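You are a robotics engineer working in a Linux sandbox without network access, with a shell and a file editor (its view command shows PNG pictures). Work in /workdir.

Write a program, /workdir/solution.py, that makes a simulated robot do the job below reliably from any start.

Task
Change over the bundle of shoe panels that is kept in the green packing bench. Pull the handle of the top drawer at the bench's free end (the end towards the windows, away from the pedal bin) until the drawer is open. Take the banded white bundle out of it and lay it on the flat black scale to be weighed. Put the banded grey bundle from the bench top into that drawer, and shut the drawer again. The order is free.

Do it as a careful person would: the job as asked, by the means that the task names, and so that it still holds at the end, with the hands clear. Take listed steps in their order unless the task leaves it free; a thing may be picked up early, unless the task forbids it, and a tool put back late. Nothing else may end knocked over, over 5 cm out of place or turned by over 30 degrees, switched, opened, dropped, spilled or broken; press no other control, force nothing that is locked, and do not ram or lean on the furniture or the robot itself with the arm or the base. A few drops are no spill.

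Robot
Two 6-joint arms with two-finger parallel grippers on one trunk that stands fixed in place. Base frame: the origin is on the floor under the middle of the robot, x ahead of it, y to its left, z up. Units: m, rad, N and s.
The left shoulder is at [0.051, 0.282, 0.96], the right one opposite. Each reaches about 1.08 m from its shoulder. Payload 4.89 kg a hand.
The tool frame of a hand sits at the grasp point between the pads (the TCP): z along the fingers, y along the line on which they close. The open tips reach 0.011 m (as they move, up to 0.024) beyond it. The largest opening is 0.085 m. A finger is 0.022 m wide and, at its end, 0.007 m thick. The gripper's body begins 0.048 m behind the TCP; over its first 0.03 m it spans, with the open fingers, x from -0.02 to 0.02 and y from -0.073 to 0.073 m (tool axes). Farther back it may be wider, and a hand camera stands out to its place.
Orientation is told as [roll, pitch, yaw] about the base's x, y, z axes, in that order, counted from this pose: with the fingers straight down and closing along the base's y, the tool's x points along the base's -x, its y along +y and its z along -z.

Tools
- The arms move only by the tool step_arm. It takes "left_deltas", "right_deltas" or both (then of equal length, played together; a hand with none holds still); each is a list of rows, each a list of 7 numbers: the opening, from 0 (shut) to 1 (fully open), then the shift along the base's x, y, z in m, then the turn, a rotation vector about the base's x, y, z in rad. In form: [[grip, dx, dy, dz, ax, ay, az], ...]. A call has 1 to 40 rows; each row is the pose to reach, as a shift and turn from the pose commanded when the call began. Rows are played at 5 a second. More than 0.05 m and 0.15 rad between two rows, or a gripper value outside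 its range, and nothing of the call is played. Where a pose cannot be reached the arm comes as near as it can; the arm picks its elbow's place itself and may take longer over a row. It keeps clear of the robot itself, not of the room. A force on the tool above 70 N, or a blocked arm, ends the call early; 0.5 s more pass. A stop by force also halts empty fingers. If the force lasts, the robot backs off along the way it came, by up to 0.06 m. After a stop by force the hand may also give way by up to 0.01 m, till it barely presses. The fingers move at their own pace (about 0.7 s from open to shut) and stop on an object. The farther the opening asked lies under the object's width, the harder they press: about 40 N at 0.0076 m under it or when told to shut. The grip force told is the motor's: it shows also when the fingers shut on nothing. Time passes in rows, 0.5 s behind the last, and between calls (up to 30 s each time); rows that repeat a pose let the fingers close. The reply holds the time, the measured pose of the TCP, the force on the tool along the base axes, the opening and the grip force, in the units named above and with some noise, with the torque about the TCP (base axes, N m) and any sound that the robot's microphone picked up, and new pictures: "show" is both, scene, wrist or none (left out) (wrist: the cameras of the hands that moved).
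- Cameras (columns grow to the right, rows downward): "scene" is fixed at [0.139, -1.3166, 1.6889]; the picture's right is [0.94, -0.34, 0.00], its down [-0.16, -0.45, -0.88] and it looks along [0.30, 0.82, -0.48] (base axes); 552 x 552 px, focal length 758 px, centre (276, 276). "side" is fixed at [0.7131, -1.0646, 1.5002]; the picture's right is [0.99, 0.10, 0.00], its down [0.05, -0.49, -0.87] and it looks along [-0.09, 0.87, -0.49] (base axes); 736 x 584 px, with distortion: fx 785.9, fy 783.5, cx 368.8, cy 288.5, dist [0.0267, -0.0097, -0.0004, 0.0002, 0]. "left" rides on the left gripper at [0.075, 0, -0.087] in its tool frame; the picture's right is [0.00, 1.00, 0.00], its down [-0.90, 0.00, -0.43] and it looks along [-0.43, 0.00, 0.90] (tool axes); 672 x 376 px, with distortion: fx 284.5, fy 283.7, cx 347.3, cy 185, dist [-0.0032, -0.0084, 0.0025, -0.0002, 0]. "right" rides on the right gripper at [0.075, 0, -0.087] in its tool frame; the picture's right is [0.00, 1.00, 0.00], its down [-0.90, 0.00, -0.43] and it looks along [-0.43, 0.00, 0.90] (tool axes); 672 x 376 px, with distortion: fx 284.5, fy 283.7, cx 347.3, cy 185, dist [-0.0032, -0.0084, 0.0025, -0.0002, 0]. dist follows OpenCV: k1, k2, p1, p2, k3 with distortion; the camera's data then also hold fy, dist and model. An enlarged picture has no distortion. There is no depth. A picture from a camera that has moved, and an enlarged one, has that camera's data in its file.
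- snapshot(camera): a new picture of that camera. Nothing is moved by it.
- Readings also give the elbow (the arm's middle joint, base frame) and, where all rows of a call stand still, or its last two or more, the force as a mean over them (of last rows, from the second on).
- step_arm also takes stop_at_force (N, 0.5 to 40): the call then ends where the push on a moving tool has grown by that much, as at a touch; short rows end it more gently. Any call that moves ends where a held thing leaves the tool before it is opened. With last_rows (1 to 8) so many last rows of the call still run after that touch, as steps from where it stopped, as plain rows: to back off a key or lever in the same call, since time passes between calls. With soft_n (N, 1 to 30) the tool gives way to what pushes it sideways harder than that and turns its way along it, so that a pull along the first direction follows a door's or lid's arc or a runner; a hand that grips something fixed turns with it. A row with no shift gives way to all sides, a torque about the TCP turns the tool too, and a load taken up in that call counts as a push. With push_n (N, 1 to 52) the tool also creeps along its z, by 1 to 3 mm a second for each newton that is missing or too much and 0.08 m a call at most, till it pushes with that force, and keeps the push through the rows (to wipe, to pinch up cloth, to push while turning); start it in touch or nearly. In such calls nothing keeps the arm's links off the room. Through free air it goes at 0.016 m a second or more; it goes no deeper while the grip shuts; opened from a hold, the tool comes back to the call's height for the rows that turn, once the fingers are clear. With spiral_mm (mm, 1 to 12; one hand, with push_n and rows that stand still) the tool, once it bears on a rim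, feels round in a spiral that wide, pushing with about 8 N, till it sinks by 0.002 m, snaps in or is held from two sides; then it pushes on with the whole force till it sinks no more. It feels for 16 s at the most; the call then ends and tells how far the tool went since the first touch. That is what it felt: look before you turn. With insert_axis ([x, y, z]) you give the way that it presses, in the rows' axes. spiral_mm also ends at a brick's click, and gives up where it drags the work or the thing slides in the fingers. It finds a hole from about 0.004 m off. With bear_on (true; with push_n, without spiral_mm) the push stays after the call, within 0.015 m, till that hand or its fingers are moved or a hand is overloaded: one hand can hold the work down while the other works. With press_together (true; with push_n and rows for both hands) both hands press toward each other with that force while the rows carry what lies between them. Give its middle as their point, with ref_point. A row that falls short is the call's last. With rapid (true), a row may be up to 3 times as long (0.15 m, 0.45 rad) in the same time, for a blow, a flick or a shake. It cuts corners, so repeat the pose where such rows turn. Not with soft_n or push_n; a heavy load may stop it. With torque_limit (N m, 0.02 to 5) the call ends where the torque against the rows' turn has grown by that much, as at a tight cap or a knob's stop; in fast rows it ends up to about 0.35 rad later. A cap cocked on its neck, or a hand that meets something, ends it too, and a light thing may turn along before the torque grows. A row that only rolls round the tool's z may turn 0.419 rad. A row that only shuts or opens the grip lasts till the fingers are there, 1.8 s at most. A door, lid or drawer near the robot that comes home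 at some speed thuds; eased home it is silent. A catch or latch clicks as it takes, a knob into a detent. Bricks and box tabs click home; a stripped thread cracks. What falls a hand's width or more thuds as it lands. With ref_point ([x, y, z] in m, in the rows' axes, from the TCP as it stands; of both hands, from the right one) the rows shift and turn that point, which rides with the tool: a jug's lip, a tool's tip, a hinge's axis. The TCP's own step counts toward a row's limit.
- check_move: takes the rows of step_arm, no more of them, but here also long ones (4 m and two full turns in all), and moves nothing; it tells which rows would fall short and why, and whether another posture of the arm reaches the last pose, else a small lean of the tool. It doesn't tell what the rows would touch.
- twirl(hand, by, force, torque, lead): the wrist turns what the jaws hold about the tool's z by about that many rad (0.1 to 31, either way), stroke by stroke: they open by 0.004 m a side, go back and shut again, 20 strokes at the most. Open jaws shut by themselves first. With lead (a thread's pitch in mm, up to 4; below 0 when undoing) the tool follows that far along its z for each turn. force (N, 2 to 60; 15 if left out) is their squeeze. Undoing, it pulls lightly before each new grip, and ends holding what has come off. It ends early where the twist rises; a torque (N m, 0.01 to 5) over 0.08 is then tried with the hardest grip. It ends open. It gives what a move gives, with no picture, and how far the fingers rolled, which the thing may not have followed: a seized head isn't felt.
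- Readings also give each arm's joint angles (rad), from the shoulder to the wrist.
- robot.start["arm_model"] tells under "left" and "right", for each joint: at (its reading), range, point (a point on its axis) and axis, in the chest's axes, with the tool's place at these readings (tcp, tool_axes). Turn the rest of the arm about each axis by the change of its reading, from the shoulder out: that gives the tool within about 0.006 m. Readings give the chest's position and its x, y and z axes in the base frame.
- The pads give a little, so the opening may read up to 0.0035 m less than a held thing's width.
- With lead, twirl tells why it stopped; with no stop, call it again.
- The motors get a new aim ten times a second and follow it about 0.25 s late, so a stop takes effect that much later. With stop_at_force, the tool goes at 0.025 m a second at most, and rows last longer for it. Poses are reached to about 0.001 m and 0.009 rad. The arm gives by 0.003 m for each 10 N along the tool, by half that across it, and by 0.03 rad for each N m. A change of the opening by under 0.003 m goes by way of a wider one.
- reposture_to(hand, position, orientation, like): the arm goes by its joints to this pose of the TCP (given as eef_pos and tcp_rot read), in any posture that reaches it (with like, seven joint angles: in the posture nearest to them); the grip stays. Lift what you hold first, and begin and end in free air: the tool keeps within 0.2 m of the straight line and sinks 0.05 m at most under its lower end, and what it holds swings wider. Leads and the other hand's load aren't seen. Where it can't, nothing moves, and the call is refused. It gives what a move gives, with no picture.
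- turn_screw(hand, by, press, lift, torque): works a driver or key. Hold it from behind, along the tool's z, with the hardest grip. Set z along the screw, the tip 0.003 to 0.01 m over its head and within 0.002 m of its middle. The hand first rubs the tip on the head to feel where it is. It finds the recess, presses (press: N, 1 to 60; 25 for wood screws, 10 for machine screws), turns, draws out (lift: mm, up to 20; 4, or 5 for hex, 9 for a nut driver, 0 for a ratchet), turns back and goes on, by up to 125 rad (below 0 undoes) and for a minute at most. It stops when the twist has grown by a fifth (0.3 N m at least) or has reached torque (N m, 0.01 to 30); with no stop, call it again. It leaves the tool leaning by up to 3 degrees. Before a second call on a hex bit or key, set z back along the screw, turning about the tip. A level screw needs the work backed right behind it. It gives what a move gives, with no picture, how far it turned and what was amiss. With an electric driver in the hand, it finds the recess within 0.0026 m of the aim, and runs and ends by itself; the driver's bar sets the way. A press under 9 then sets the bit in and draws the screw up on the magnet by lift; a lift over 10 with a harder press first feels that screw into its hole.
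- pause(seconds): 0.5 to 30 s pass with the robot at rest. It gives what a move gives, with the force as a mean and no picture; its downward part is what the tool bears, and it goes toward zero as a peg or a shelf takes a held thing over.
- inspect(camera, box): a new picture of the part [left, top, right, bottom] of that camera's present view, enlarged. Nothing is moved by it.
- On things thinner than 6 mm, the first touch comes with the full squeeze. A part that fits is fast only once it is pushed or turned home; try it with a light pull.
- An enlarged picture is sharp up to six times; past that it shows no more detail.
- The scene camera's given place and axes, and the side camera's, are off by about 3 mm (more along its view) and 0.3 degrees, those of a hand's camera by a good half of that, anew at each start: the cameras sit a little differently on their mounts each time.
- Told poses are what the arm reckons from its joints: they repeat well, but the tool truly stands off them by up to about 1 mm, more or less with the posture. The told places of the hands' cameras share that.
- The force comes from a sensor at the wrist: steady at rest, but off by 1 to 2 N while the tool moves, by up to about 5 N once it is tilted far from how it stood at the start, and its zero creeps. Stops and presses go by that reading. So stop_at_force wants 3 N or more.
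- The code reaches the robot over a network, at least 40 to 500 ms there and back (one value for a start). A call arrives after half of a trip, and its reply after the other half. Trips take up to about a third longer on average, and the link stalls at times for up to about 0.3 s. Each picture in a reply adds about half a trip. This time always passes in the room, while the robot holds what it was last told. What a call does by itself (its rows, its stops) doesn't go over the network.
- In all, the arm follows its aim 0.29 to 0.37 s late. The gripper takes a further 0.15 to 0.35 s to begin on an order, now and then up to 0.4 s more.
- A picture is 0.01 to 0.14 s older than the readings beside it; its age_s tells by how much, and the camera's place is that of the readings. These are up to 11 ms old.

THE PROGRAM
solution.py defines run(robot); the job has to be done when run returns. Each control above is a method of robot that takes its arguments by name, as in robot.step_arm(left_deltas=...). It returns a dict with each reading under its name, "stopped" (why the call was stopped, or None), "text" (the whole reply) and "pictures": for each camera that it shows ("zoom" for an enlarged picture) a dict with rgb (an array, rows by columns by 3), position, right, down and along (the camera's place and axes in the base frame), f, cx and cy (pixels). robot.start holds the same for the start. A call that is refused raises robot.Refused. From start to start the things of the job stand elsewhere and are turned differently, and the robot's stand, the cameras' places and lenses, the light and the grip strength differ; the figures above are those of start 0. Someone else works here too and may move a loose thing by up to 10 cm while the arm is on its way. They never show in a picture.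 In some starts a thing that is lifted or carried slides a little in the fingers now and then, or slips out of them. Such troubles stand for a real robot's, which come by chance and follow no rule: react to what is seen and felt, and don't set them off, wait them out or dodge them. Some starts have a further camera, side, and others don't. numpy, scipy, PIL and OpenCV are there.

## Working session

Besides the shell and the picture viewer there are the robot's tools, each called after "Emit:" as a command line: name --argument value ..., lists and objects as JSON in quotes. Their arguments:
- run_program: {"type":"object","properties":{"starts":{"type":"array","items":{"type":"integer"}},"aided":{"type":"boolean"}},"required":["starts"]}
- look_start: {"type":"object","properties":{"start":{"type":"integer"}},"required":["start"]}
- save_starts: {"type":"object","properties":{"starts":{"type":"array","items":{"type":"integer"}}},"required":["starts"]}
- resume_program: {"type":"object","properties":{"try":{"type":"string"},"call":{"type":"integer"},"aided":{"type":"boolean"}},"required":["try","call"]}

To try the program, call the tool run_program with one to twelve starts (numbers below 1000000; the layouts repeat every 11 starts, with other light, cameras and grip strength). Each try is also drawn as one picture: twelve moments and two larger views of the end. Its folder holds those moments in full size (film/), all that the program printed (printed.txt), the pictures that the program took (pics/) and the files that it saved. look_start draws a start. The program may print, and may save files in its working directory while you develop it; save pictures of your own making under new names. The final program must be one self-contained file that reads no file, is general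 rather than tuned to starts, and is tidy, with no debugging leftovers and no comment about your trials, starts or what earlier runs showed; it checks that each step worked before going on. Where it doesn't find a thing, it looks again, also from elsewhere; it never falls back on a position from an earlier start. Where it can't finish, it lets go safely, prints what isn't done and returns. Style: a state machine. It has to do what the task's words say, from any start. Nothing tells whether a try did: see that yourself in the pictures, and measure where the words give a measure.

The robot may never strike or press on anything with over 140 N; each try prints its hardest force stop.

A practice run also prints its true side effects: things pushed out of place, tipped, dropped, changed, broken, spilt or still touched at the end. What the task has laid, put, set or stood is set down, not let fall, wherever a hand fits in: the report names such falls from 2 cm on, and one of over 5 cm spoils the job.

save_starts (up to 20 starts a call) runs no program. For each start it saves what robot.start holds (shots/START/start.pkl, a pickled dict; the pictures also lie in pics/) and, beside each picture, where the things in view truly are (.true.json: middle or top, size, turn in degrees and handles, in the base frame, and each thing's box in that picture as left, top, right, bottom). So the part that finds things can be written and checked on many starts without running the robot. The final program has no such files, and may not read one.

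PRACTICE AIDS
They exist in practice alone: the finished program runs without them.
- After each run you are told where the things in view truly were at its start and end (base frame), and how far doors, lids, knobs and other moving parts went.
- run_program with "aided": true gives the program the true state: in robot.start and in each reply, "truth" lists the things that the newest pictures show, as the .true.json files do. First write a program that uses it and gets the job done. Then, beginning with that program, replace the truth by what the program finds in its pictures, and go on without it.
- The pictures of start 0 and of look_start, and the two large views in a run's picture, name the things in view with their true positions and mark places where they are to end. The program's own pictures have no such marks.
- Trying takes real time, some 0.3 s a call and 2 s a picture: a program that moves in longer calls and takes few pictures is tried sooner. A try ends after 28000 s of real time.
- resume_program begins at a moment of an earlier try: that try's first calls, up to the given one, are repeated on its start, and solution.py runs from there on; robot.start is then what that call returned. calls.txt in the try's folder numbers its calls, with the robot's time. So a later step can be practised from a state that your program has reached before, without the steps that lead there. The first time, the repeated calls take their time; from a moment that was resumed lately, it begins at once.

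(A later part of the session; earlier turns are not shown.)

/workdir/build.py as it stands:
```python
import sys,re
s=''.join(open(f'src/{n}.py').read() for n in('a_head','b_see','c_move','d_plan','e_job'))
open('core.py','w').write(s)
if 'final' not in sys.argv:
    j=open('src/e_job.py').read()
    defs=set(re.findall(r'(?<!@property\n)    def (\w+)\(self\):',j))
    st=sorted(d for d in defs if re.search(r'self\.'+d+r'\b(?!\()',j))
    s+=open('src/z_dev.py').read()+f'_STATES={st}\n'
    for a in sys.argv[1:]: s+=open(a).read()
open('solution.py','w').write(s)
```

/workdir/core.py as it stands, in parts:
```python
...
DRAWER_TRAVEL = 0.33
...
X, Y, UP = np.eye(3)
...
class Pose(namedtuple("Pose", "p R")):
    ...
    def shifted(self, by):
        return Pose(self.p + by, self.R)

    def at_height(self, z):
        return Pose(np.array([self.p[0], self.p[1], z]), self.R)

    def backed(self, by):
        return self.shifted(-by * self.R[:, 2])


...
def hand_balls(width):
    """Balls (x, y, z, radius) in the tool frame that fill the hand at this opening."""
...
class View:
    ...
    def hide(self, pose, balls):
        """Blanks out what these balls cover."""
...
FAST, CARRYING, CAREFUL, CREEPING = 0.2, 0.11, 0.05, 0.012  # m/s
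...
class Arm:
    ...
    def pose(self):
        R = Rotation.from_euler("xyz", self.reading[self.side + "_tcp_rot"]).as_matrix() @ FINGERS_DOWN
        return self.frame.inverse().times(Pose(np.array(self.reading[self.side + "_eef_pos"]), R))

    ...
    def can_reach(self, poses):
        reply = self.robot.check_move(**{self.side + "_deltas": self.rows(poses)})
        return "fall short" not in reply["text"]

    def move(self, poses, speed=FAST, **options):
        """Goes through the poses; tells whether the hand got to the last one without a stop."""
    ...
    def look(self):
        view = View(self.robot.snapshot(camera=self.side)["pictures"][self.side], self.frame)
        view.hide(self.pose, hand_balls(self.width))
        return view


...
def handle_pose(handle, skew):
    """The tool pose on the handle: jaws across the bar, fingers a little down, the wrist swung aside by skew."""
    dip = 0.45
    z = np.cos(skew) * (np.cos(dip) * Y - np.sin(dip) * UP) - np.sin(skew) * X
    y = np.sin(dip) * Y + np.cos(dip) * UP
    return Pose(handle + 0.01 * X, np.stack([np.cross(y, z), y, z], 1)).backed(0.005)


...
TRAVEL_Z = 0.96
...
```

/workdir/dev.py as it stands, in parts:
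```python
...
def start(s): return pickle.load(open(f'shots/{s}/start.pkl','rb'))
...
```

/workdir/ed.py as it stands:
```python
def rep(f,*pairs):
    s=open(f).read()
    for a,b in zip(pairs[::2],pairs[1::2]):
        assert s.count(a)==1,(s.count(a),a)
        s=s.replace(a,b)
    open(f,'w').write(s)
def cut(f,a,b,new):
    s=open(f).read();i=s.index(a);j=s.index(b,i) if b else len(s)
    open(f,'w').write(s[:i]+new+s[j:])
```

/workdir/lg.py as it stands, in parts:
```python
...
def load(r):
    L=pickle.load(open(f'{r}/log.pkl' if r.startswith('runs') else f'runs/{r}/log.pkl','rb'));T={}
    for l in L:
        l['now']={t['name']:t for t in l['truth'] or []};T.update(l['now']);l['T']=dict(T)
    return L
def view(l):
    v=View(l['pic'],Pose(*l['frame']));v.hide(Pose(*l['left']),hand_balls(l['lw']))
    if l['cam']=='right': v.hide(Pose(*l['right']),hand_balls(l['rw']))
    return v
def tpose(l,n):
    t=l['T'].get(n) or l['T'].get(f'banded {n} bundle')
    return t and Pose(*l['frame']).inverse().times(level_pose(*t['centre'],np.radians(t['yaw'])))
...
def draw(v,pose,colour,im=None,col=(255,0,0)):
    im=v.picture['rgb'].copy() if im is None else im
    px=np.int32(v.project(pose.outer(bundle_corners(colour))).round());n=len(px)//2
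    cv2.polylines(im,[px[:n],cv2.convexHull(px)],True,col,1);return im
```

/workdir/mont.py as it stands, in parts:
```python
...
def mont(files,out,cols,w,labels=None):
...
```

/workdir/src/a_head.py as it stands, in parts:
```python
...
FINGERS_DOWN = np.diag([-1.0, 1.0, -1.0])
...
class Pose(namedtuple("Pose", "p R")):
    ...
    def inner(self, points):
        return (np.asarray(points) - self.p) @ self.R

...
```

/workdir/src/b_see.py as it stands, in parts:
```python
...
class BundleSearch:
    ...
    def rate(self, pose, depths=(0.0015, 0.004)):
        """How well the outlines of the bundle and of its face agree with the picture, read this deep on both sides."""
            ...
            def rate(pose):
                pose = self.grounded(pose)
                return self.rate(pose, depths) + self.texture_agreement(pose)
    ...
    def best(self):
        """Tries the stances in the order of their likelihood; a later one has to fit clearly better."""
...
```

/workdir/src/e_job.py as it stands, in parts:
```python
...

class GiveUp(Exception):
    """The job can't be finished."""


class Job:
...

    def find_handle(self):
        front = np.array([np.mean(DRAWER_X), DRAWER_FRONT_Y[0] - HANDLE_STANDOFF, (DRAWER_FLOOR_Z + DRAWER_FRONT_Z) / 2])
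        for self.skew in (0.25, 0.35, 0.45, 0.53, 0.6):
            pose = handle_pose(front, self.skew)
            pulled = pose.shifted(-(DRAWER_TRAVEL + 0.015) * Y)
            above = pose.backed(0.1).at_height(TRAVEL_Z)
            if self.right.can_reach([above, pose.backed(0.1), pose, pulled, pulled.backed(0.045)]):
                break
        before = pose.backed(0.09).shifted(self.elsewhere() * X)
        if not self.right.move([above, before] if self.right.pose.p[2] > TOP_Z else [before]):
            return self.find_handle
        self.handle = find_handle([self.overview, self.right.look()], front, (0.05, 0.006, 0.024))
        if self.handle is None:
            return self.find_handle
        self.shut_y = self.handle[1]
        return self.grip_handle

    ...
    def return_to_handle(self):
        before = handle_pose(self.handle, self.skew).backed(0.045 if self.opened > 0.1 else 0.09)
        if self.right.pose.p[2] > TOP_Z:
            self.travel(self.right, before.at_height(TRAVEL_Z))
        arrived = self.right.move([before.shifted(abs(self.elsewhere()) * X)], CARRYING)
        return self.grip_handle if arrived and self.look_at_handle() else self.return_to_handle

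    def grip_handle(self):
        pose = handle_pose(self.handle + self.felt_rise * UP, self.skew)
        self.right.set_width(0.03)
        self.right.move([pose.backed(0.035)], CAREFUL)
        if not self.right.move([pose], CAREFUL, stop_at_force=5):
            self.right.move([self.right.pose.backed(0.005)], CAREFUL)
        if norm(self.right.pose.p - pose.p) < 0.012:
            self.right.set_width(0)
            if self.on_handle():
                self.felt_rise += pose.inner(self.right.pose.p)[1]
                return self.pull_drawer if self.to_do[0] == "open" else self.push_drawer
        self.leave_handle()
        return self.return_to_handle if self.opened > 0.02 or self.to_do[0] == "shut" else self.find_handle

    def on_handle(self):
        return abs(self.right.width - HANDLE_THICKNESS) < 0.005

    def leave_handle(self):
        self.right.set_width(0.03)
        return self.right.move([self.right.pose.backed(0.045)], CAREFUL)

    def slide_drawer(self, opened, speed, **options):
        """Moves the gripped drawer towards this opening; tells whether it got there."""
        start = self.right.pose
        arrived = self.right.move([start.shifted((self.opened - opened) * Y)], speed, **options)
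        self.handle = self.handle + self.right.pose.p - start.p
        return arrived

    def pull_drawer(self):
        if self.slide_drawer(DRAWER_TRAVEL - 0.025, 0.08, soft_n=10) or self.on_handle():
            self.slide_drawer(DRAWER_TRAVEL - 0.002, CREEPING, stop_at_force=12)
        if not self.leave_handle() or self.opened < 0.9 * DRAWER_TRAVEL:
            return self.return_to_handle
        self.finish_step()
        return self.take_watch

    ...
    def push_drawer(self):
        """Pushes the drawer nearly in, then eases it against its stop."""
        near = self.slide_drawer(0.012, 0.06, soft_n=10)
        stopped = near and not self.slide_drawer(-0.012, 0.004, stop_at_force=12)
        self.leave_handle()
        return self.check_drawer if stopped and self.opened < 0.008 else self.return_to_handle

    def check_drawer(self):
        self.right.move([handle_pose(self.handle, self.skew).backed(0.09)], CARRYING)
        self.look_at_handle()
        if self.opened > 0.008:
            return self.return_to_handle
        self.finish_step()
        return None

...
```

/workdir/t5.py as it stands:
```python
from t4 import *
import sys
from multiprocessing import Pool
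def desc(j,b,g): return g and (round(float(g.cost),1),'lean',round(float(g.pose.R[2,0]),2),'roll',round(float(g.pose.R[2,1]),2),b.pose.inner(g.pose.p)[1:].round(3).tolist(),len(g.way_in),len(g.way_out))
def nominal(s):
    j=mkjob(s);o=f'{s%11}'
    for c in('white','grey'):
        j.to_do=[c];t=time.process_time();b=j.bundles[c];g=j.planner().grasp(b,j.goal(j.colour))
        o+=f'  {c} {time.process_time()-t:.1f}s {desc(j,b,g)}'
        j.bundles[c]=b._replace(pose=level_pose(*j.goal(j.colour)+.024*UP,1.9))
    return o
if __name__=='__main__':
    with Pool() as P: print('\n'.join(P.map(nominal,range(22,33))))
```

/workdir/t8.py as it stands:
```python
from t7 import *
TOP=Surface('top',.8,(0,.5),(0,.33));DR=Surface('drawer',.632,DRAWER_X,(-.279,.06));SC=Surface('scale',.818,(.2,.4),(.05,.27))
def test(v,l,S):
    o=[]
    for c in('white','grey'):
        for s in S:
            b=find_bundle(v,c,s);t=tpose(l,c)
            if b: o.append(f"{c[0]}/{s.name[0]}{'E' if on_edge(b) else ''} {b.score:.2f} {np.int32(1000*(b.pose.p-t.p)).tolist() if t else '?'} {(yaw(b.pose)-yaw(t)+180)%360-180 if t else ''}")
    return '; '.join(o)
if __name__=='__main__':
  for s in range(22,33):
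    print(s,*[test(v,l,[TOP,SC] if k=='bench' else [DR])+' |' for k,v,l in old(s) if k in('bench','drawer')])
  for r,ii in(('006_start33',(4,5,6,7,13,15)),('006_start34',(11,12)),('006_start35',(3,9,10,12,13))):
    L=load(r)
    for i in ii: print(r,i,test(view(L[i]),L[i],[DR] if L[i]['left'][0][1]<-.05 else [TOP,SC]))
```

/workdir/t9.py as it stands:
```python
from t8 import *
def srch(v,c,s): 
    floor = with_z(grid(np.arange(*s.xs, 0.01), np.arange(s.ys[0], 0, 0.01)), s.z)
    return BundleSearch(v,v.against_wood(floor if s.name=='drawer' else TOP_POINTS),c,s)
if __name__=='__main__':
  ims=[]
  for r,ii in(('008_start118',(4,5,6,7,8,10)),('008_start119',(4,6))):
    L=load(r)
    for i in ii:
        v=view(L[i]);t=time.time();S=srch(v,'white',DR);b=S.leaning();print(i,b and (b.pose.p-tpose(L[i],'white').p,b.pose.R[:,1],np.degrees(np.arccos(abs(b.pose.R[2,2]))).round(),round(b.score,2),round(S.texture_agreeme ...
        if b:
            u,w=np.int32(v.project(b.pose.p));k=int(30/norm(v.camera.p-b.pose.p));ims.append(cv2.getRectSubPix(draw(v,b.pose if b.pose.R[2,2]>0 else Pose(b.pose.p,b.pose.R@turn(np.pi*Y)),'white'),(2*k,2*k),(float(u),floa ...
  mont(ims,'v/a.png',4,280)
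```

```bash
cd /workdir; for s in 120 126; do echo == $s; grep "_handle\|_drawer" runs/009_start$s/log.txt | grep -v check_move | sed 's/stopped in row.*/STOP/; s/step_arm r //; s/ |.*//' | cut -c1-110; done; echo; grep -E "est |snapshot.*\||set_bundle_down step|grip_bundle step" runs/009_start124/log.txt | sed 's/stopped in row.*/STOP/; s/step_arm l //; s/ x=\[.*at=/ at=/' | cut -c1-150 | tail -n +2 | head -24
```

```text
== 120
4 find_handle t=7.6 p=[0.254, -0.09, 0.74] F=[-0.6, -0.9, -4.0] w=0.0851  
5 find_handle snapshot right #1
6 grip_handle t=10.4 p=[0.254, -0.09, 0.74] F=[-0.3, -1.1, -3.9] w=0.0301  
7 grip_handle t=12.5 p=[0.236, -0.046, 0.713] F=[-1.3, -0.7, -4.2] w=0.0301  
8 grip_handle t=15.1 p=[0.227, -0.015, 0.698] F=[-1.4, -0.3, -4.3] w=0.0301  
9 grip_handle t=17.0 p=[0.228, -0.014, 0.701] F=[0.7, 0.7, 1.9] w=0.0096  
10 pull_drawer t=22.0 p=[0.228, -0.319, 0.701] F=[0.0, 3.1, 5.1] w=0.0096  
11 pull_drawer t=24.9 p=[0.228, -0.342, 0.701] F=[0.3, 1.6, 6.0] w=0.0096  
12 pull_drawer t=27.1 p=[0.228, -0.342, 0.701] F=[-0.9, -0.8, -4.3] w=0.0301  
13 pull_drawer t=29.0 p=[0.239, -0.383, 0.715] F=[-0.8, -1.0, -4.4] w=0.0304  
65 return_to_handle step_arm cpu=1.8 r t=182.7 p=[0.238, -0.382, 0.959] F=[-0.8, -0.8, -4.1] w=0.0851  
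66 return_to_handle t=186.0 p=[0.239, -0.383, 0.718] F=[-1.4, -0.5, -4.4] w=0.0851  
67 return_to_handle snapshot right #13
68 grip_handle t=188.6 p=[0.239, -0.383, 0.718] F=[-1.4, -0.4, -4.5] w=0.0301  
69 grip_handle t=189.9 p=[0.235, -0.373, 0.716] F=[-1.2, -1.3, -4.1] w=0.0301  
70 grip_handle t=192.2 p=[0.228, -0.343, 0.702] F=[-1.1, -1.5, -4.2] w=0.0301  
71 grip_handle t=194.2 p=[0.228, -0.343, 0.702] F=[-0.9, 0.6, -3.2] w=0.0096  
72 push_drawer t=200.5 p=[0.228, -0.028, 0.702] F=[-4.4, -2.3, -3.8] w=0.0096  
73 push_drawer t=202.2 p=[0.228, -0.027, 0.702] F=[-1.2, -1.2, -4.6] w=0.0304  
74 push_drawer t=204.2 p=[0.239, -0.067, 0.719] F=[-1.1, -0.6, -4.9] w=0.0304  
75 return_to_handle t=205.8 p=[0.278, -0.106, 0.736] F=[-1.1, -1.2, -4.3] w=0.0304  
76 return_to_handle snapshot right #14
77 grip_handle t=207.3 p=[0.279, -0.106, 0.736] F=[-1.3, -1.3, -4.3] w=0.0304  
78 grip_handle t=209.7 p=[0.236, -0.059, 0.716] F=[-0.6, -1.0, -4.5] w=0.0304  
79 grip_handle t=212.1 p=[0.227, -0.028, 0.702] F=[-1.4, -1.2, -4.0] w=0.0304  
80 grip_handle t=214.0 p=[0.227, -0.028, 0.702] F=[-1.5, -0.7, -2.8] w=0.0096  
81 push_drawer t=215.2 p=[0.227, -0.028, 0.702] F=[-1.0, -0.6, -4.0] w=0.0096  
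82 push_drawer t=220.3 p=[0.227, -0.015, 0.702] F=[-1.7, -0.8, -4.3] w=0.0096 thud STOP
83 push_drawer t=222.0 p=[0.227, -0.015, 0.702] F=[-1.1, -0.9, -4.3] w=0.0304  
84 push_drawer t=223.9 p=[0.238, -0.054, 0.72] F=[-0.6, -0.6, -3.9] w=0.0304  
85 check_drawer t=225.5 p=[0.249, -0.093, 0.736] F=[-1.1, -0.6, -4.1] w=0.0304  
86 check_drawer snapshot right #15
== 126
5 find_handle t=7.6 p=[0.263, -0.089, 0.739] F=[-2.6, -0.5, -3.0] w=0.0851  
6 find_handle snapshot right #1
7 grip_handle t=10.2 p=[0.263, -0.089, 0.739] F=[-2.6, -0.6, -3.7] w=0.03  
8 grip_handle t=12.3 p=[0.244, -0.044, 0.714] F=[-2.0, -0.6, -3.1] w=0.03  
9 grip_handle t=14.6 p=[0.232, -0.015, 0.7] F=[-2.2, -0.5, -2.9] w=0.03  
10 grip_handle t=16.5 p=[0.232, -0.014, 0.702] F=[-1.1, 0.4, 1.2] w=0.0095  
11 pull_drawer t=21.5 p=[0.233, -0.319, 0.701] F=[0.5, 0.9, 3.2] w=0.0095  
12 pull_drawer t=24.2 p=[0.233, -0.338, 0.701] F=[-0.6, 1.0, 4.5] w=0.0095  
13 pull_drawer t=26.4 p=[0.233, -0.338, 0.701] F=[-2.3, -0.7, -3.2] w=0.0305  
14 pull_drawer t=27.3 p=[0.233, -0.34, 0.702] F=[-2.2, -0.6, -3.5] w=0.0305  
15 return_to_handle t=28.6 p=[0.249, -0.377, 0.717] F=[-2.2, -1.0, -3.5] w=0.0305  
16 return_to_handle snapshot right #2
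17 grip_handle t=30.2 p=[0.249, -0.377, 0.717] F=[-2.5, -0.5, -3.2] w=0.0305  
18 grip_handle t=31.3 p=[0.245, -0.368, 0.715] F=[-2.6, -0.7, -3.5] w=0.0305  
19 grip_handle t=33.7 p=[0.233, -0.339, 0.702] F=[-2.3, -0.5, -3.4] w=0.0305  
20 grip_handle t=35.5 p=[0.233, -0.338, 0.702] F=[-1.2, 2.7, -1.9] w=0.0095  
21 pull_drawer t=36.8 p=[0.233, -0.32, 0.702] F=[-4.4, -4.0, -1.9] w=0.0095  
22 pull_drawer t=39.7 p=[0.233, -0.342, 0.702] F=[-1.2, 0.9, -2.2] w=0.0095  
23 pull_drawer t=41.5 p=[0.233, -0.342, 0.702] F=[-2.2, -0.7, -3.3] w=0.0305  
24 pull_drawer t=43.4 p=[0.249, -0.381, 0.72] F=[-2.2, -0.4, -3.3] w=0.0305  
64 return_to_handle step_arm cpu=1.7 r t=151.4 p=[0.248, -0.38, 0.961] F=[-2.4, -0.8, -3.3] w=0.0851  
65 return_to_handle t=154.8 p=[0.249, -0.38, 0.716] F=[-2.3, -0.4, -3.0] w=0.0851  
66 return_to_handle snapshot right #12
67 grip_handle t=157.1 p=[0.249, -0.38, 0.716] F=[-2.4, -0.6, -3.3] w=0.0305  
68 grip_handle t=158.2 p=[0.245, -0.371, 0.716] F=[-2.1, -1.3, -3.5] w=0.0305  
69 grip_handle t=160.6 p=[0.233, -0.342, 0.702] F=[-2.2, -0.7, -3.1] w=0.0305  
70 grip_handle t=162.5 p=[0.233, -0.342, 0.702] F=[-1.8, -0.1, -1.3] w=0.0095  
71 push_drawer t=168.9 p=[0.232, -0.027, 0.702] F=[-7.8, 0.7, -3.1] w=0.0095  
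72 push_drawer t=174.1 p=[0.232, -0.015, 0.702] F=[-7.5, -0.7, -3.3] w=0.0095  STOP
73 push_drawer t=176.4 p=[0.232, -0.015, 0.702] F=[-2.6, -1.0, -3.5] w=0.0305  
74 push_drawer t=178.4 p=[0.249, -0.053, 0.72] F=[-2.4, -0.5, -3.4] w=0.0305  
75 check_drawer t=179.7 p=[0.263, -0.092, 0.735] F=[-2.4, -0.1, -3.4] w=0.0305  
76 check_drawer snapshot right #13

6 find_handle snapshot right #1 | grey [0.105, 0.045, 0.829] y-65.0 t0 | scale [0.298, 0.154, 0.809] y0.0 t0
18 find_bundle snapshot left #2 | white [0.159, -0.085, 0.656] y4.0 t0
   est white drawer [0.158, -0.084, 0.656] y5 t0 s=0.86
   est white drawer [0.158, -0.084, 0.656] y5 t0 s=0.86 cost=2.1 z=[-0.05  0.56 -0.83] at=[-0.    -0.006  0.004]
   est white drawer [0.157, -0.084, 0.656] y5 t0 s=0.85
   est white drawer [0.155, -0.069, 0.656] y5 t0 s=0.59 cost=2.0 z=[-0.05  0.56 -0.83] at=[-0.    -0.006  0.004]
33 grip_bundle t=88.7 p=[0.156, -0.075, 0.66] F=[-0.7, 0.1, -1.2] w=0.0851  
34 grip_bundle t=91.1 p=[0.156, -0.076, 0.662] F=[-1.8, 0.6, 3.9] w=0.0556  
36 carry_bundle snapshot right #6 | white [0.156, -0.084, 0.869] y5.0 t1
38 carry_bundle snapshot right #7 | white [0.29, 0.159, 0.872] y-10.0 t0
39 set_bundle_down t=105.0 p=[0.292, 0.168, 0.847] F=[-1.0, -0.4, -0.6] w=0.0553  STOP
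45 find_bundle snapshot left #8 | white [0.29, 0.159, 0.842] y-10.0 t0
   est white scale [0.284, 0.161, 0.842] y-10 t0 s=0.82
   est grey top [0.103, 0.049, 0.829] y-63 t0 s=0.81
   est grey top [0.105, 0.046, 0.829] y-64 t0 s=0.61 cost=0.0 z=[ 0.  0. -1.] at=[-0.    -0.006  0.   ]
51 grip_bundle t=129.4 p=[0.1, 0.043, 0.829] F=[0.3, 0.3, 0.2] w=0.0851  
52 grip_bundle t=132.0 p=[0.099, 0.044, 0.83] F=[-1.9, 0.8, 3.9] w=0.0504  
55 set_bundle_down t=143.0 p=[0.214, -0.141, 0.663] F=[0.4, 0.1, -0.6] w=0.05  STOP
60 find_bundle snapshot left #11 | grey [0.218, -0.139, 0.661] y-80.0 t0
   est grey drawer [0.216, -0.136, 0.661] y-78 t0 s=0.82
75 check_drawer snapshot right #14 | grey [0.219, 0.188, 0.661] y-80.0 t0
```

```bash
cd /workdir; sed -n 11,15p runs/009_start126/calls.txt | cut -c1-400; python3 - <<'E'
from t9 import *
L=load('009_start124');ims=[]
for i in (3,5):
    v=view(L[i]);S=srch(v,'white',DR);b=S.best();t=tpose(L[i],'white');print(b.score,b.pose.inner(t.p),S.rate(t),np.degrees(np.arccos(min(1,abs(b.pose.R[2,2])))))
    ims+=[draw(v,t,'white',draw(v,b.pose,'white'),(0,255,0)),np.uint8(255*np.nan_to_num(np.dstack([S.face,S.body,S.streaks])))]
mont(ims,'v/a.png',2,560)
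E
```

```text
11 21.5 s step_arm
12 24.2 s step_arm
13 26.4 s step_arm
14 27.3 s step_arm
15 28.6 s step_arm
0.593678069114685 [ 0.   -0.02  0.  ] 0.5218498645915348 0.0
0.5917795181274415 [ 0.   -0.02  0.  ] 0.5068528477097112 0.0
```

View /workdir/v/a.png

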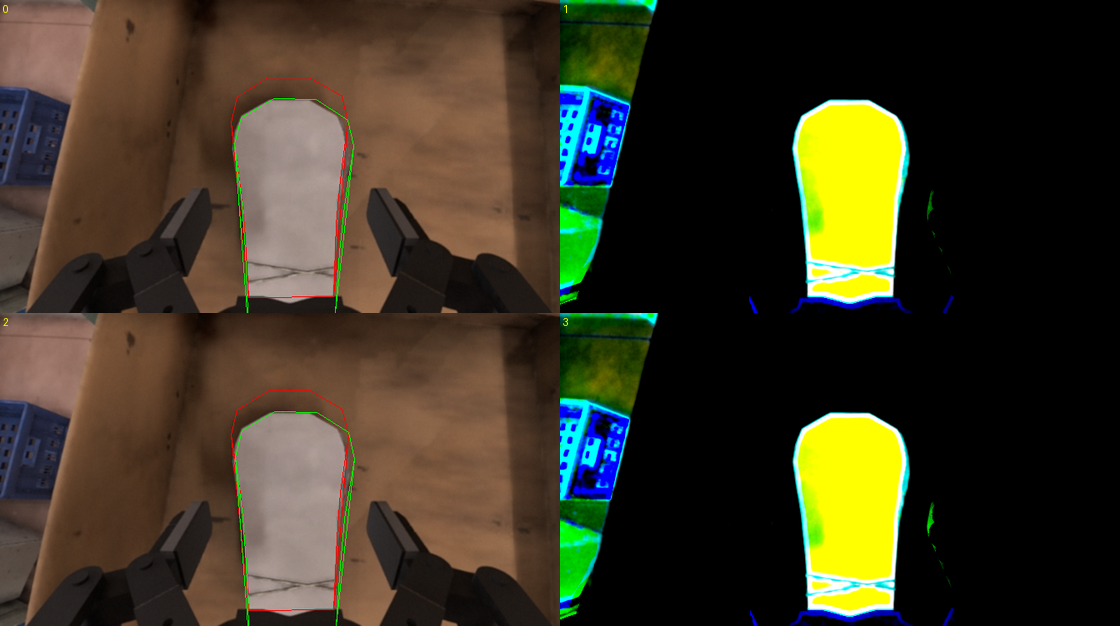

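```bash
cd /workdir; cat > hook_t.py <<'E'
def run(robot):
    print(robot.start['text'][:700])
    r=robot.start;R=Rotation.from_euler("xyz", r["right_tcp_rot"]).as_matrix() @ FINGERS_DOWN
    o=robot.step_arm(right_deltas=[[.03/.085,*map(float,-R[:,2]*.009*min(k,5)),0,0,0] for k in range(1,7)]);print(o['text'][:900])
E
python3 build.py hook_t.py
```

```text
(no output)
```

Emit:
resume_program --try "009_start126" --call 13 --aided true

```text
start 126: the program ran to its end; ended at 27 s after 1 calls; force stops 0; side effects: none; picture: runs/010_start126/film.png
truly, at the start (base frame, m): left top drawer middle [0.831, 0.138, 0.664], slid to 0.0 (shut 0.0, open 0.33); kitchen scale pan top [0.882, 0.076, 0.818], turned -45.0 degrees; banded grey bundle middle [0.688, 0.135, 0.829], turned -29.0 degrees; yellow tray middle [0.926, 0.403, 0.835], turned 45.0 degrees; kitchen scale middle [0.87, 0.063, 0.809], turned -45.0 degrees; kitchen scale tare button middle [0.848, -0.036, 0.819], slid to -0.0 (shut 0.0, open 0.002)
truly, at the end (base frame, m): left top drawer middle [0.602, -0.091, 0.664], slid to 0.3235 (shut 0.0, open 0.33); banded white bundle middle [0.58, -0.071, 0.656], turned 17.0 degrees; kitchen scale pan top [0.882, 0.076, 0.818], turned -45.0 degrees; banded grey bundle middle [0.688, 0.135, 0.829], turned -29.0 degrees; band drawer top [0.648, -0.045, 0.632], turned 45.0 degrees; kitchen scale middle [0.87, 0.063, 0.809], turned -45.0 degrees; kitchen scale tare button middle [0.848, -0.036, 0.819], slid to -0.0 (shut 0.0, open 0.002)
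truly, parts that move: left top drawer slides from 0 (shut) to 330 (open) mm: 0 at the start, 0 to 323.5 on the way, 323.5 at the end; kitchen scale tare button slides from 0 (shut) to 2 (open) mm: -0 at the start, -0 to -0 on the way, -0 at the end; left cupboard door turns from 0 (shut) to 105 (open) degrees: 0 at the start, 0 to 0 on the way, 0 at the end
clock: 26.4
left_eef_pos: [0.6282, 0.0991, 1.1295]
left_tcp_rot: [0.001, -0.201, 0.787]
left_wrist_force: [0.2, -0.2, 0.3]
left_mean force: [0.18, -0.07, 0.62]
left_moment: [0.01, 0.05, 0.02]
left_width: 0.0851
left_finger_force: 0.1
left_joint angles: [0.377, 0.326, 0.0, 1.253, 1.658, 1.756, 1.157]
left_elbow: [0.1838, 0.363, 1.363]
right_eef_pos: [0.4697, -0.2414, 0.7013]
right_tcp_rot: [1.206, 0.127, -0.476]
right_wrist_force: [-2.3, -0.7, -3.2]
right_mean force: [-2.22, -0.73, -3.36]
right_moment: [0.45, -0.32, -0.22]
right_width: 0.0305
right_finger_force: 0.1
right_joint angles: [-0.524, 1.093, 0.0, 2.546, 3.393, 0.374, -0.127]
right_elbow: [0.3901, -0.6021, 1.1562]
right joints allow 
clock: 27.3
left_eef_pos: [0.6282, 0.099, 1.1295]
left_tcp_rot: [0.001, -0.201, 0.787]
left_wrist_force: [0.6, -0.1, 0.9]
left_moment: [-0.03, 0.13, 0.03]
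left_width: 0.0851
left_finger_force: 0.0
left_joint angles: [0.377, 0.326, 0.0, 1.253, 1.658, 1.756, 1.157]
left_elbow: [0.1838, 0.363, 1.363]
right_eef_pos: [0.4685, -0.2428, 0.7013]
right_tcp_rot: [1.206, 0.127, -0.476]
right_wrist_force: [-2.2, -0.6, -3.5]
right_moment: [0.5, -0.33, -0.2]
right_width: 0.0305
right_finger_force: 0.0
right_joint angles: [-0.531, 1.087, 0.0, 2.552, 3.377, 0.375, -0.145]
right_elbow: [0.3879, -0.604, 1.157]
right hand out of reach, approached as far as the arm can: row 1 (row 1: the arm would meet the robot's body; short by 0.007 m and 0.0 rad)
right joints allow a turn about the tool's z of: [3.142, -2.793]
chest position: [-0.0001, -0.0001, 0.96]
chest axes: [[1.0, 0.0, 0.0], [0.0, 1.0, 0.0], [0.0, 0
```

```bash
cd /workdir; python3 - <<'E'
from ed import *
rep('src/c_move.py','''        view.hide(self.pose, hand_balls(self.width))
''','''        view.hide(self.pose, hand_balls(self.width))
        view.tones[int(view.centre[1] + 0.55 * view.focal[1]):] = np.nan  # the palm's edge
''')
cut('src/e_job.py','        for self.skew in','        before = pose.backed(0.09)','''        self.skew = next((skew for skew in SKEWS if self.can_pull(front, skew - 0.05)), SKEWS[-1])
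        pose = handle_pose(front, self.skew)
''')
rep('src/e_job.py','self.right.move([above, before] if','self.right.move([before.at_height(TRAVEL_Z), before] if',
'''    def find_handle(self):
''','''    def can_pull(self, handle, skew):
        """Whether the right wrist, swung aside by skew, stays clear of the trunk all the way out."""
        pose = handle_pose(handle, skew)
        before, pulled = pose.backed(0.1), pose.shifted(-(DRAWER_TRAVEL + 0.015) * Y)
        return self.right.can_reach([before.at_height(TRAVEL_Z), before, pose, pulled, pulled.backed(0.045)])

    def find_handle(self):
''','''        pose = handle_pose(self.handle + self.felt_rise * UP, self.skew)
''','''        pose = self.handle_grip()
''','''        return self.right.move([self.right.pose.backed(0.045)], CAREFUL)''','''        return self.right.move([self.handle_grip().backed(0.045)], CAREFUL)''',
'before = handle_pose(self.handle, self.skew).backed(','before = self.handle_grip().backed(',
'self.right.move([handle_pose(self.handle, self.skew).backed(0.09)]','self.right.move([self.handle_grip().backed(0.09)]',
'''    def on_handle(self):
''','''    def handle_grip(self):
        return handle_pose(self.handle + self.felt_rise * UP, self.skew)

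    def on_handle(self):
''','''        if self.slide_drawer(DRAWER_TRAVEL - 0.025, 0.08, soft_n=10) or self.on_handle():
            self.slide_drawer(DRAWER_TRAVEL - 0.002, CREEPING, stop_at_force=12)
        if not self.leave_handle() or self.opened < 0.9 * DRAWER_TRAVEL:
''','''        self.slide_drawer(max(self.opened, DRAWER_TRAVEL - 0.025), 0.08, soft_n=10)
        held = self.on_handle()
        if held:
            self.slide_drawer(DRAWER_TRAVEL - 0.002, CREEPING, stop_at_force=12)
        if not (self.leave_handle() and held and self.opened > 0.9 * DRAWER_TRAVEL):
''','''        near = self.slide_drawer(0.012, 0.06, soft_n=10)
        stopped = near and not''','''        self.slide_drawer(min(self.opened, 0.012), 0.06, soft_n=10)
        stopped = self.opened < 0.03 and not''',
'''

class GiveUp''','''SKEWS = (0.3, 0.4, 0.5, 0.56)


class GiveUp''')
E
python3 build.py; python3 - <<'E'
from t5 import *
import cProfile,pstats
p=cProfile.Profile();p.enable();print(nominal(23));p.disable();pstats.Stats(p).sort_stats('cumtime').print_stats('core.py|cross',11)
E
```

```text
1  white 37.7s (5.7, 'lean', 0.56, 'roll', 0.0, [-0.035, 0.004], 2, 3)  grey 0.9s (0.0, 'lean', 0.0, 'roll', 0.0, [-0.006, 0.0], 2, 2)
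         37800604 function calls (37757752 primitive calls) in 39.001 seconds

   Ordered by: cumulative time
   List reduced from 240 to 60 due to restriction <'core.py|cross'>
   List reduced from 60 to 11 due to restriction <11>

   ncalls  tottime  percall  cumtime  percall filename:lineno(function)
        2    0.007    0.004   39.042   19.521 /workdir/core.py:736(grasp)
     6374    1.962    0.000   38.664    0.006 /workdir/core.py:680(way_cost)
      304    0.074    0.000   36.177    0.119 /workdir/core.py:697(way_up)
   136172    4.764    0.000   22.305    0.000 /workdir/core.py:513(posture)
    49210    0.028    0.000    7.586    0.000 /workdir/core.py:683(<genexpr>)
    42956    0.121    0.000    7.577    0.000 /workdir/core.py:673(reach_cost)
   765668    0.543    0.000    6.451    0.000 /workdir/core.py:72(norm)
     6374    0.024    0.000    4.947    0.001 /workdir/core.py:541(path)
     7817    0.591    0.000    4.923    0.001 /workdir/core.py:532(between)
   544845    1.319    0.000    4.306    0.000 /workdir/core.py:76(unit)
```

```bash
cd /workdir && ls && wc -l src/*.py && cat build.py && cat src/a_head.py
```

```text
an.py
base.py
build.py
core.py
dev.py
ed.py
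hook_drag.py
hook_drop.py
hook_look.py
hook_t.py
kin.py
lg.py
lp.py
mont.py
pics
runs
shots
show.py
solution.py
src
src_v1
start0
summ.py
t1.py
t10.py
t11.py
t2.py
t3.py
t4.py
t5.py
t6.py
t7.py
t8.py
t9.py
v
  153 src/a_head.py
  327 src/b_see.py
  117 src/c_move.py
  218 src/d_plan.py
  416 src/e_job.py
   49 src/z_dev.py
 1280 total
import sys,re
s=''.join(open(f'src/{n}.py').read() for n in('a_head','b_see','c_move','d_plan','e_job'))
open('core.py','w').write(s)
if 'final' not in sys.argv:
    j=open('src/e_job.py').read()
    defs=set(re.findall(r'(?<!@property\n)    def (\w+)\(self\):',j))
    st=sorted(d for d in defs if re.search(r'self\.'+d+r'\b(?!\()',j))
    s+=open('src/z_dev.py').read()+f'_STATES={st}\n'
    for a in sys.argv[1:]: s+=open(a).read()
open('solution.py','w').write(s)
"""Changes over the bundle of shoe panels in the packing bench's top drawer.

The right hand works the drawer and watches from the side; the left hand moves the bundles.
Once the bench is found, all places are in its frame: the origin lies on the floor under the top's
free front corner, x runs along the front, y into the bench and z up. Units: m, rad, N.
"""
from collections import Counter, namedtuple
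from itertools import product

import cv2
import numpy as np
from scipy.optimize import minimize
from scipy.spatial.transform import Rotation

# The bench and its drawer (shut).
TOP_Z, TOP_UNDERSIDE_Z = 0.80, 0.77
DRAWER_X, DRAWER_FRONT_Y = (0.052, 0.388), (0.022, 0.049)
DRAWER_FLOOR_Z, DRAWER_WALL_Z, DRAWER_FRONT_Z = 0.632, 0.722, 0.768
DRAWER_TRAVEL = 0.33
HANDLE_LENGTH, HANDLE_THICKNESS, HANDLE_STANDOFF = 0.106, 0.010, 0.030

# The scale; its display is at its -y end.
SCALE_SIZE = np.array([0.17, 0.22, 0.018])
PAN_OFFSET, DISPLAY_OFFSET = 0.018, 0.088

# A panel's outline; its wide end is at +y.
HALF_PANEL = [(0.0255, -0.0705), (0.029, -0.028), (0.0325, 0.0), (0.0395, 0.039), (0.036, 0.057), (0.0145, 0.071)]
PANEL = np.array(HALF_PANEL + [(-x, y) for x, y in reversed(HALF_PANEL)])
THICKNESS = {"white": 0.048, "grey": 0.058}
EDGE_HEIGHT, EDGE_SLOPE = 0.034, 0.114  # of the middle line of a bundle that stands on its long edge
SHADE = {"white": 0.54, "grey": 0.0}  # a face's log brightness against the wooden top
STREAK_SHADE, STREAKY = 0.47, 0.017  # how much darker a side is than a face; the least roughness of a side

# The hands.
MAX_WIDTH = 0.085
CAMERA_IN_TOOL = np.array([0.075, 0.0, -0.087])
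FINGERS_DOWN = np.diag([-1.0, 1.0, -1.0])

X, Y, UP = np.eye(3)


# ---------------------------------------------------------------- geometry

class Pose(namedtuple("Pose", "p R")):
    """A place and a turn; also the frame that they span."""

    def outer(self, points):
        return np.asarray(points) @ self.R.T + self.p

    def inner(self, points):
        return (np.asarray(points) - self.p) @ self.R

    def times(self, other):
        return Pose(self.outer(other.p), self.R @ other.R)

    def inverse(self):
        return Pose(-self.p @ self.R, self.R.T)

    def shifted(self, by):
        return Pose(self.p + by, self.R)

    def at_height(self, z):
        return Pose(np.array([self.p[0], self.p[1], z]), self.R)

    def backed(self, by):
        return self.shifted(-by * self.R[:, 2])


BASE = Pose(np.zeros(3), np.eye(3))


def norm(v):
    return np.linalg.norm(v, axis=-1)


def unit(v):
    return v / np.maximum(norm(v), 1e-9)[..., None]


def turn(vector):
    return cv2.Rodrigues(np.asarray(vector, float))[0]


def turn_between(R_from, R_to):
    return Rotation.from_matrix(R_to @ R_from.T).as_rotvec()


def aligning(axis, line):
    """The least turn, as a rotation vector, that lays the axis along the line."""
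    cosine = axis @ line
    return np.sign(cosine) * unit(np.cross(axis, line)) * np.arccos(min(1.0, abs(cosine)))


def alike(pose, other, distance, angle):
    return norm(pose.p - other.p) < distance and norm(turn_between(pose.R, other.R)) < angle


def level_distance(point, other):
    return norm((point - other)[:2])


def level_pose(x, y, z, yaw):
    return Pose(np.array([x, y, z], float), turn(yaw * UP))


def with_z(points, z):
    points = np.asarray(points, float)
    return np.concatenate([points, np.full(points.shape[:-1] + (1,), z)], -1)


def grid(*axes):
    return np.stack(np.meshgrid(*axes, indexing="ij"), -1)


def ramp(value, zero, one):
    return np.clip((value - zero) / (one - zero), 0, 1)


def rectangle(width, length):
    return np.array([(1, 1), (-1, 1), (-1, -1), (1, -1)]) * (width / 2, length / 2)


def along_outline(polygon, count):
    """Evenly spaced points on a closed polygon, and their outward normals."""
    sides = np.roll(polygon, -1, 0) - polygon
    lengths = norm(sides) + 1e-12
    ends = np.cumsum(lengths)
    at = (np.arange(count) + 0.5) / count * ends[-1]
    i = np.searchsorted(ends, at)
    points = polygon[i] + sides[i] * (1 - (ends[i] - at) / lengths[i])[:, None]
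    winding = np.sign(np.sum(polygon[:, 0] * sides[:, 1] - polygon[:, 1] * sides[:, 0]))
    return points, winding * sides[i, ::-1] * [1, -1] / lengths[i, None]


def bundle_corners(colour):
    return np.vstack([with_z(PANEL, side * THICKNESS[colour] / 2) for side in (1, -1)])


def hand_balls(width):
    """Balls (x, y, z, radius) in the tool frame that fill the hand at this opening."""
    tip, half = 0.011 + 0.013 * np.sqrt(max(0.0, 1 - width / MAX_WIDTH)), width / 2
    quarter = [(0.006, half + 0.004, tip - back, 0.006) for back in (0.005, 0.015, 0.025, 0.035)]
    quarter.append((0.005, half + 0.011, tip - 0.047, 0.013))
    quarter += list(np.linspace((0.007, half + 0.019, tip - 0.058, 0.013), (0.007, 0.061, tip - 0.098, 0.013), 4))
    quarter += list(np.linspace((0.011, half + 0.004, tip - 0.052, 0.009), (0.011, 0.015, -0.080, 0.009), 4))
    quarter += [(0.020, 0.020, z, 0.013) for z in (-0.095, -0.115)]
    balls = [np.multiply(ball, (sx, sy, 1, 1)) for ball in quarter for sx in (1, -1) for sy in (1, -1)]
    balls += [(0, 0, z, 0.041) for z in np.arange(-0.115, -0.27, -0.018)]
    balls += [(-0.045, y, z, 0.018) for y in (-0.009, 0.009) for z in (-0.097, -0.115)]
    balls += [(0.081, 0, -0.102, 0.022), (0.052, 0, -0.116, 0.012)]
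    return np.array(balls)
```

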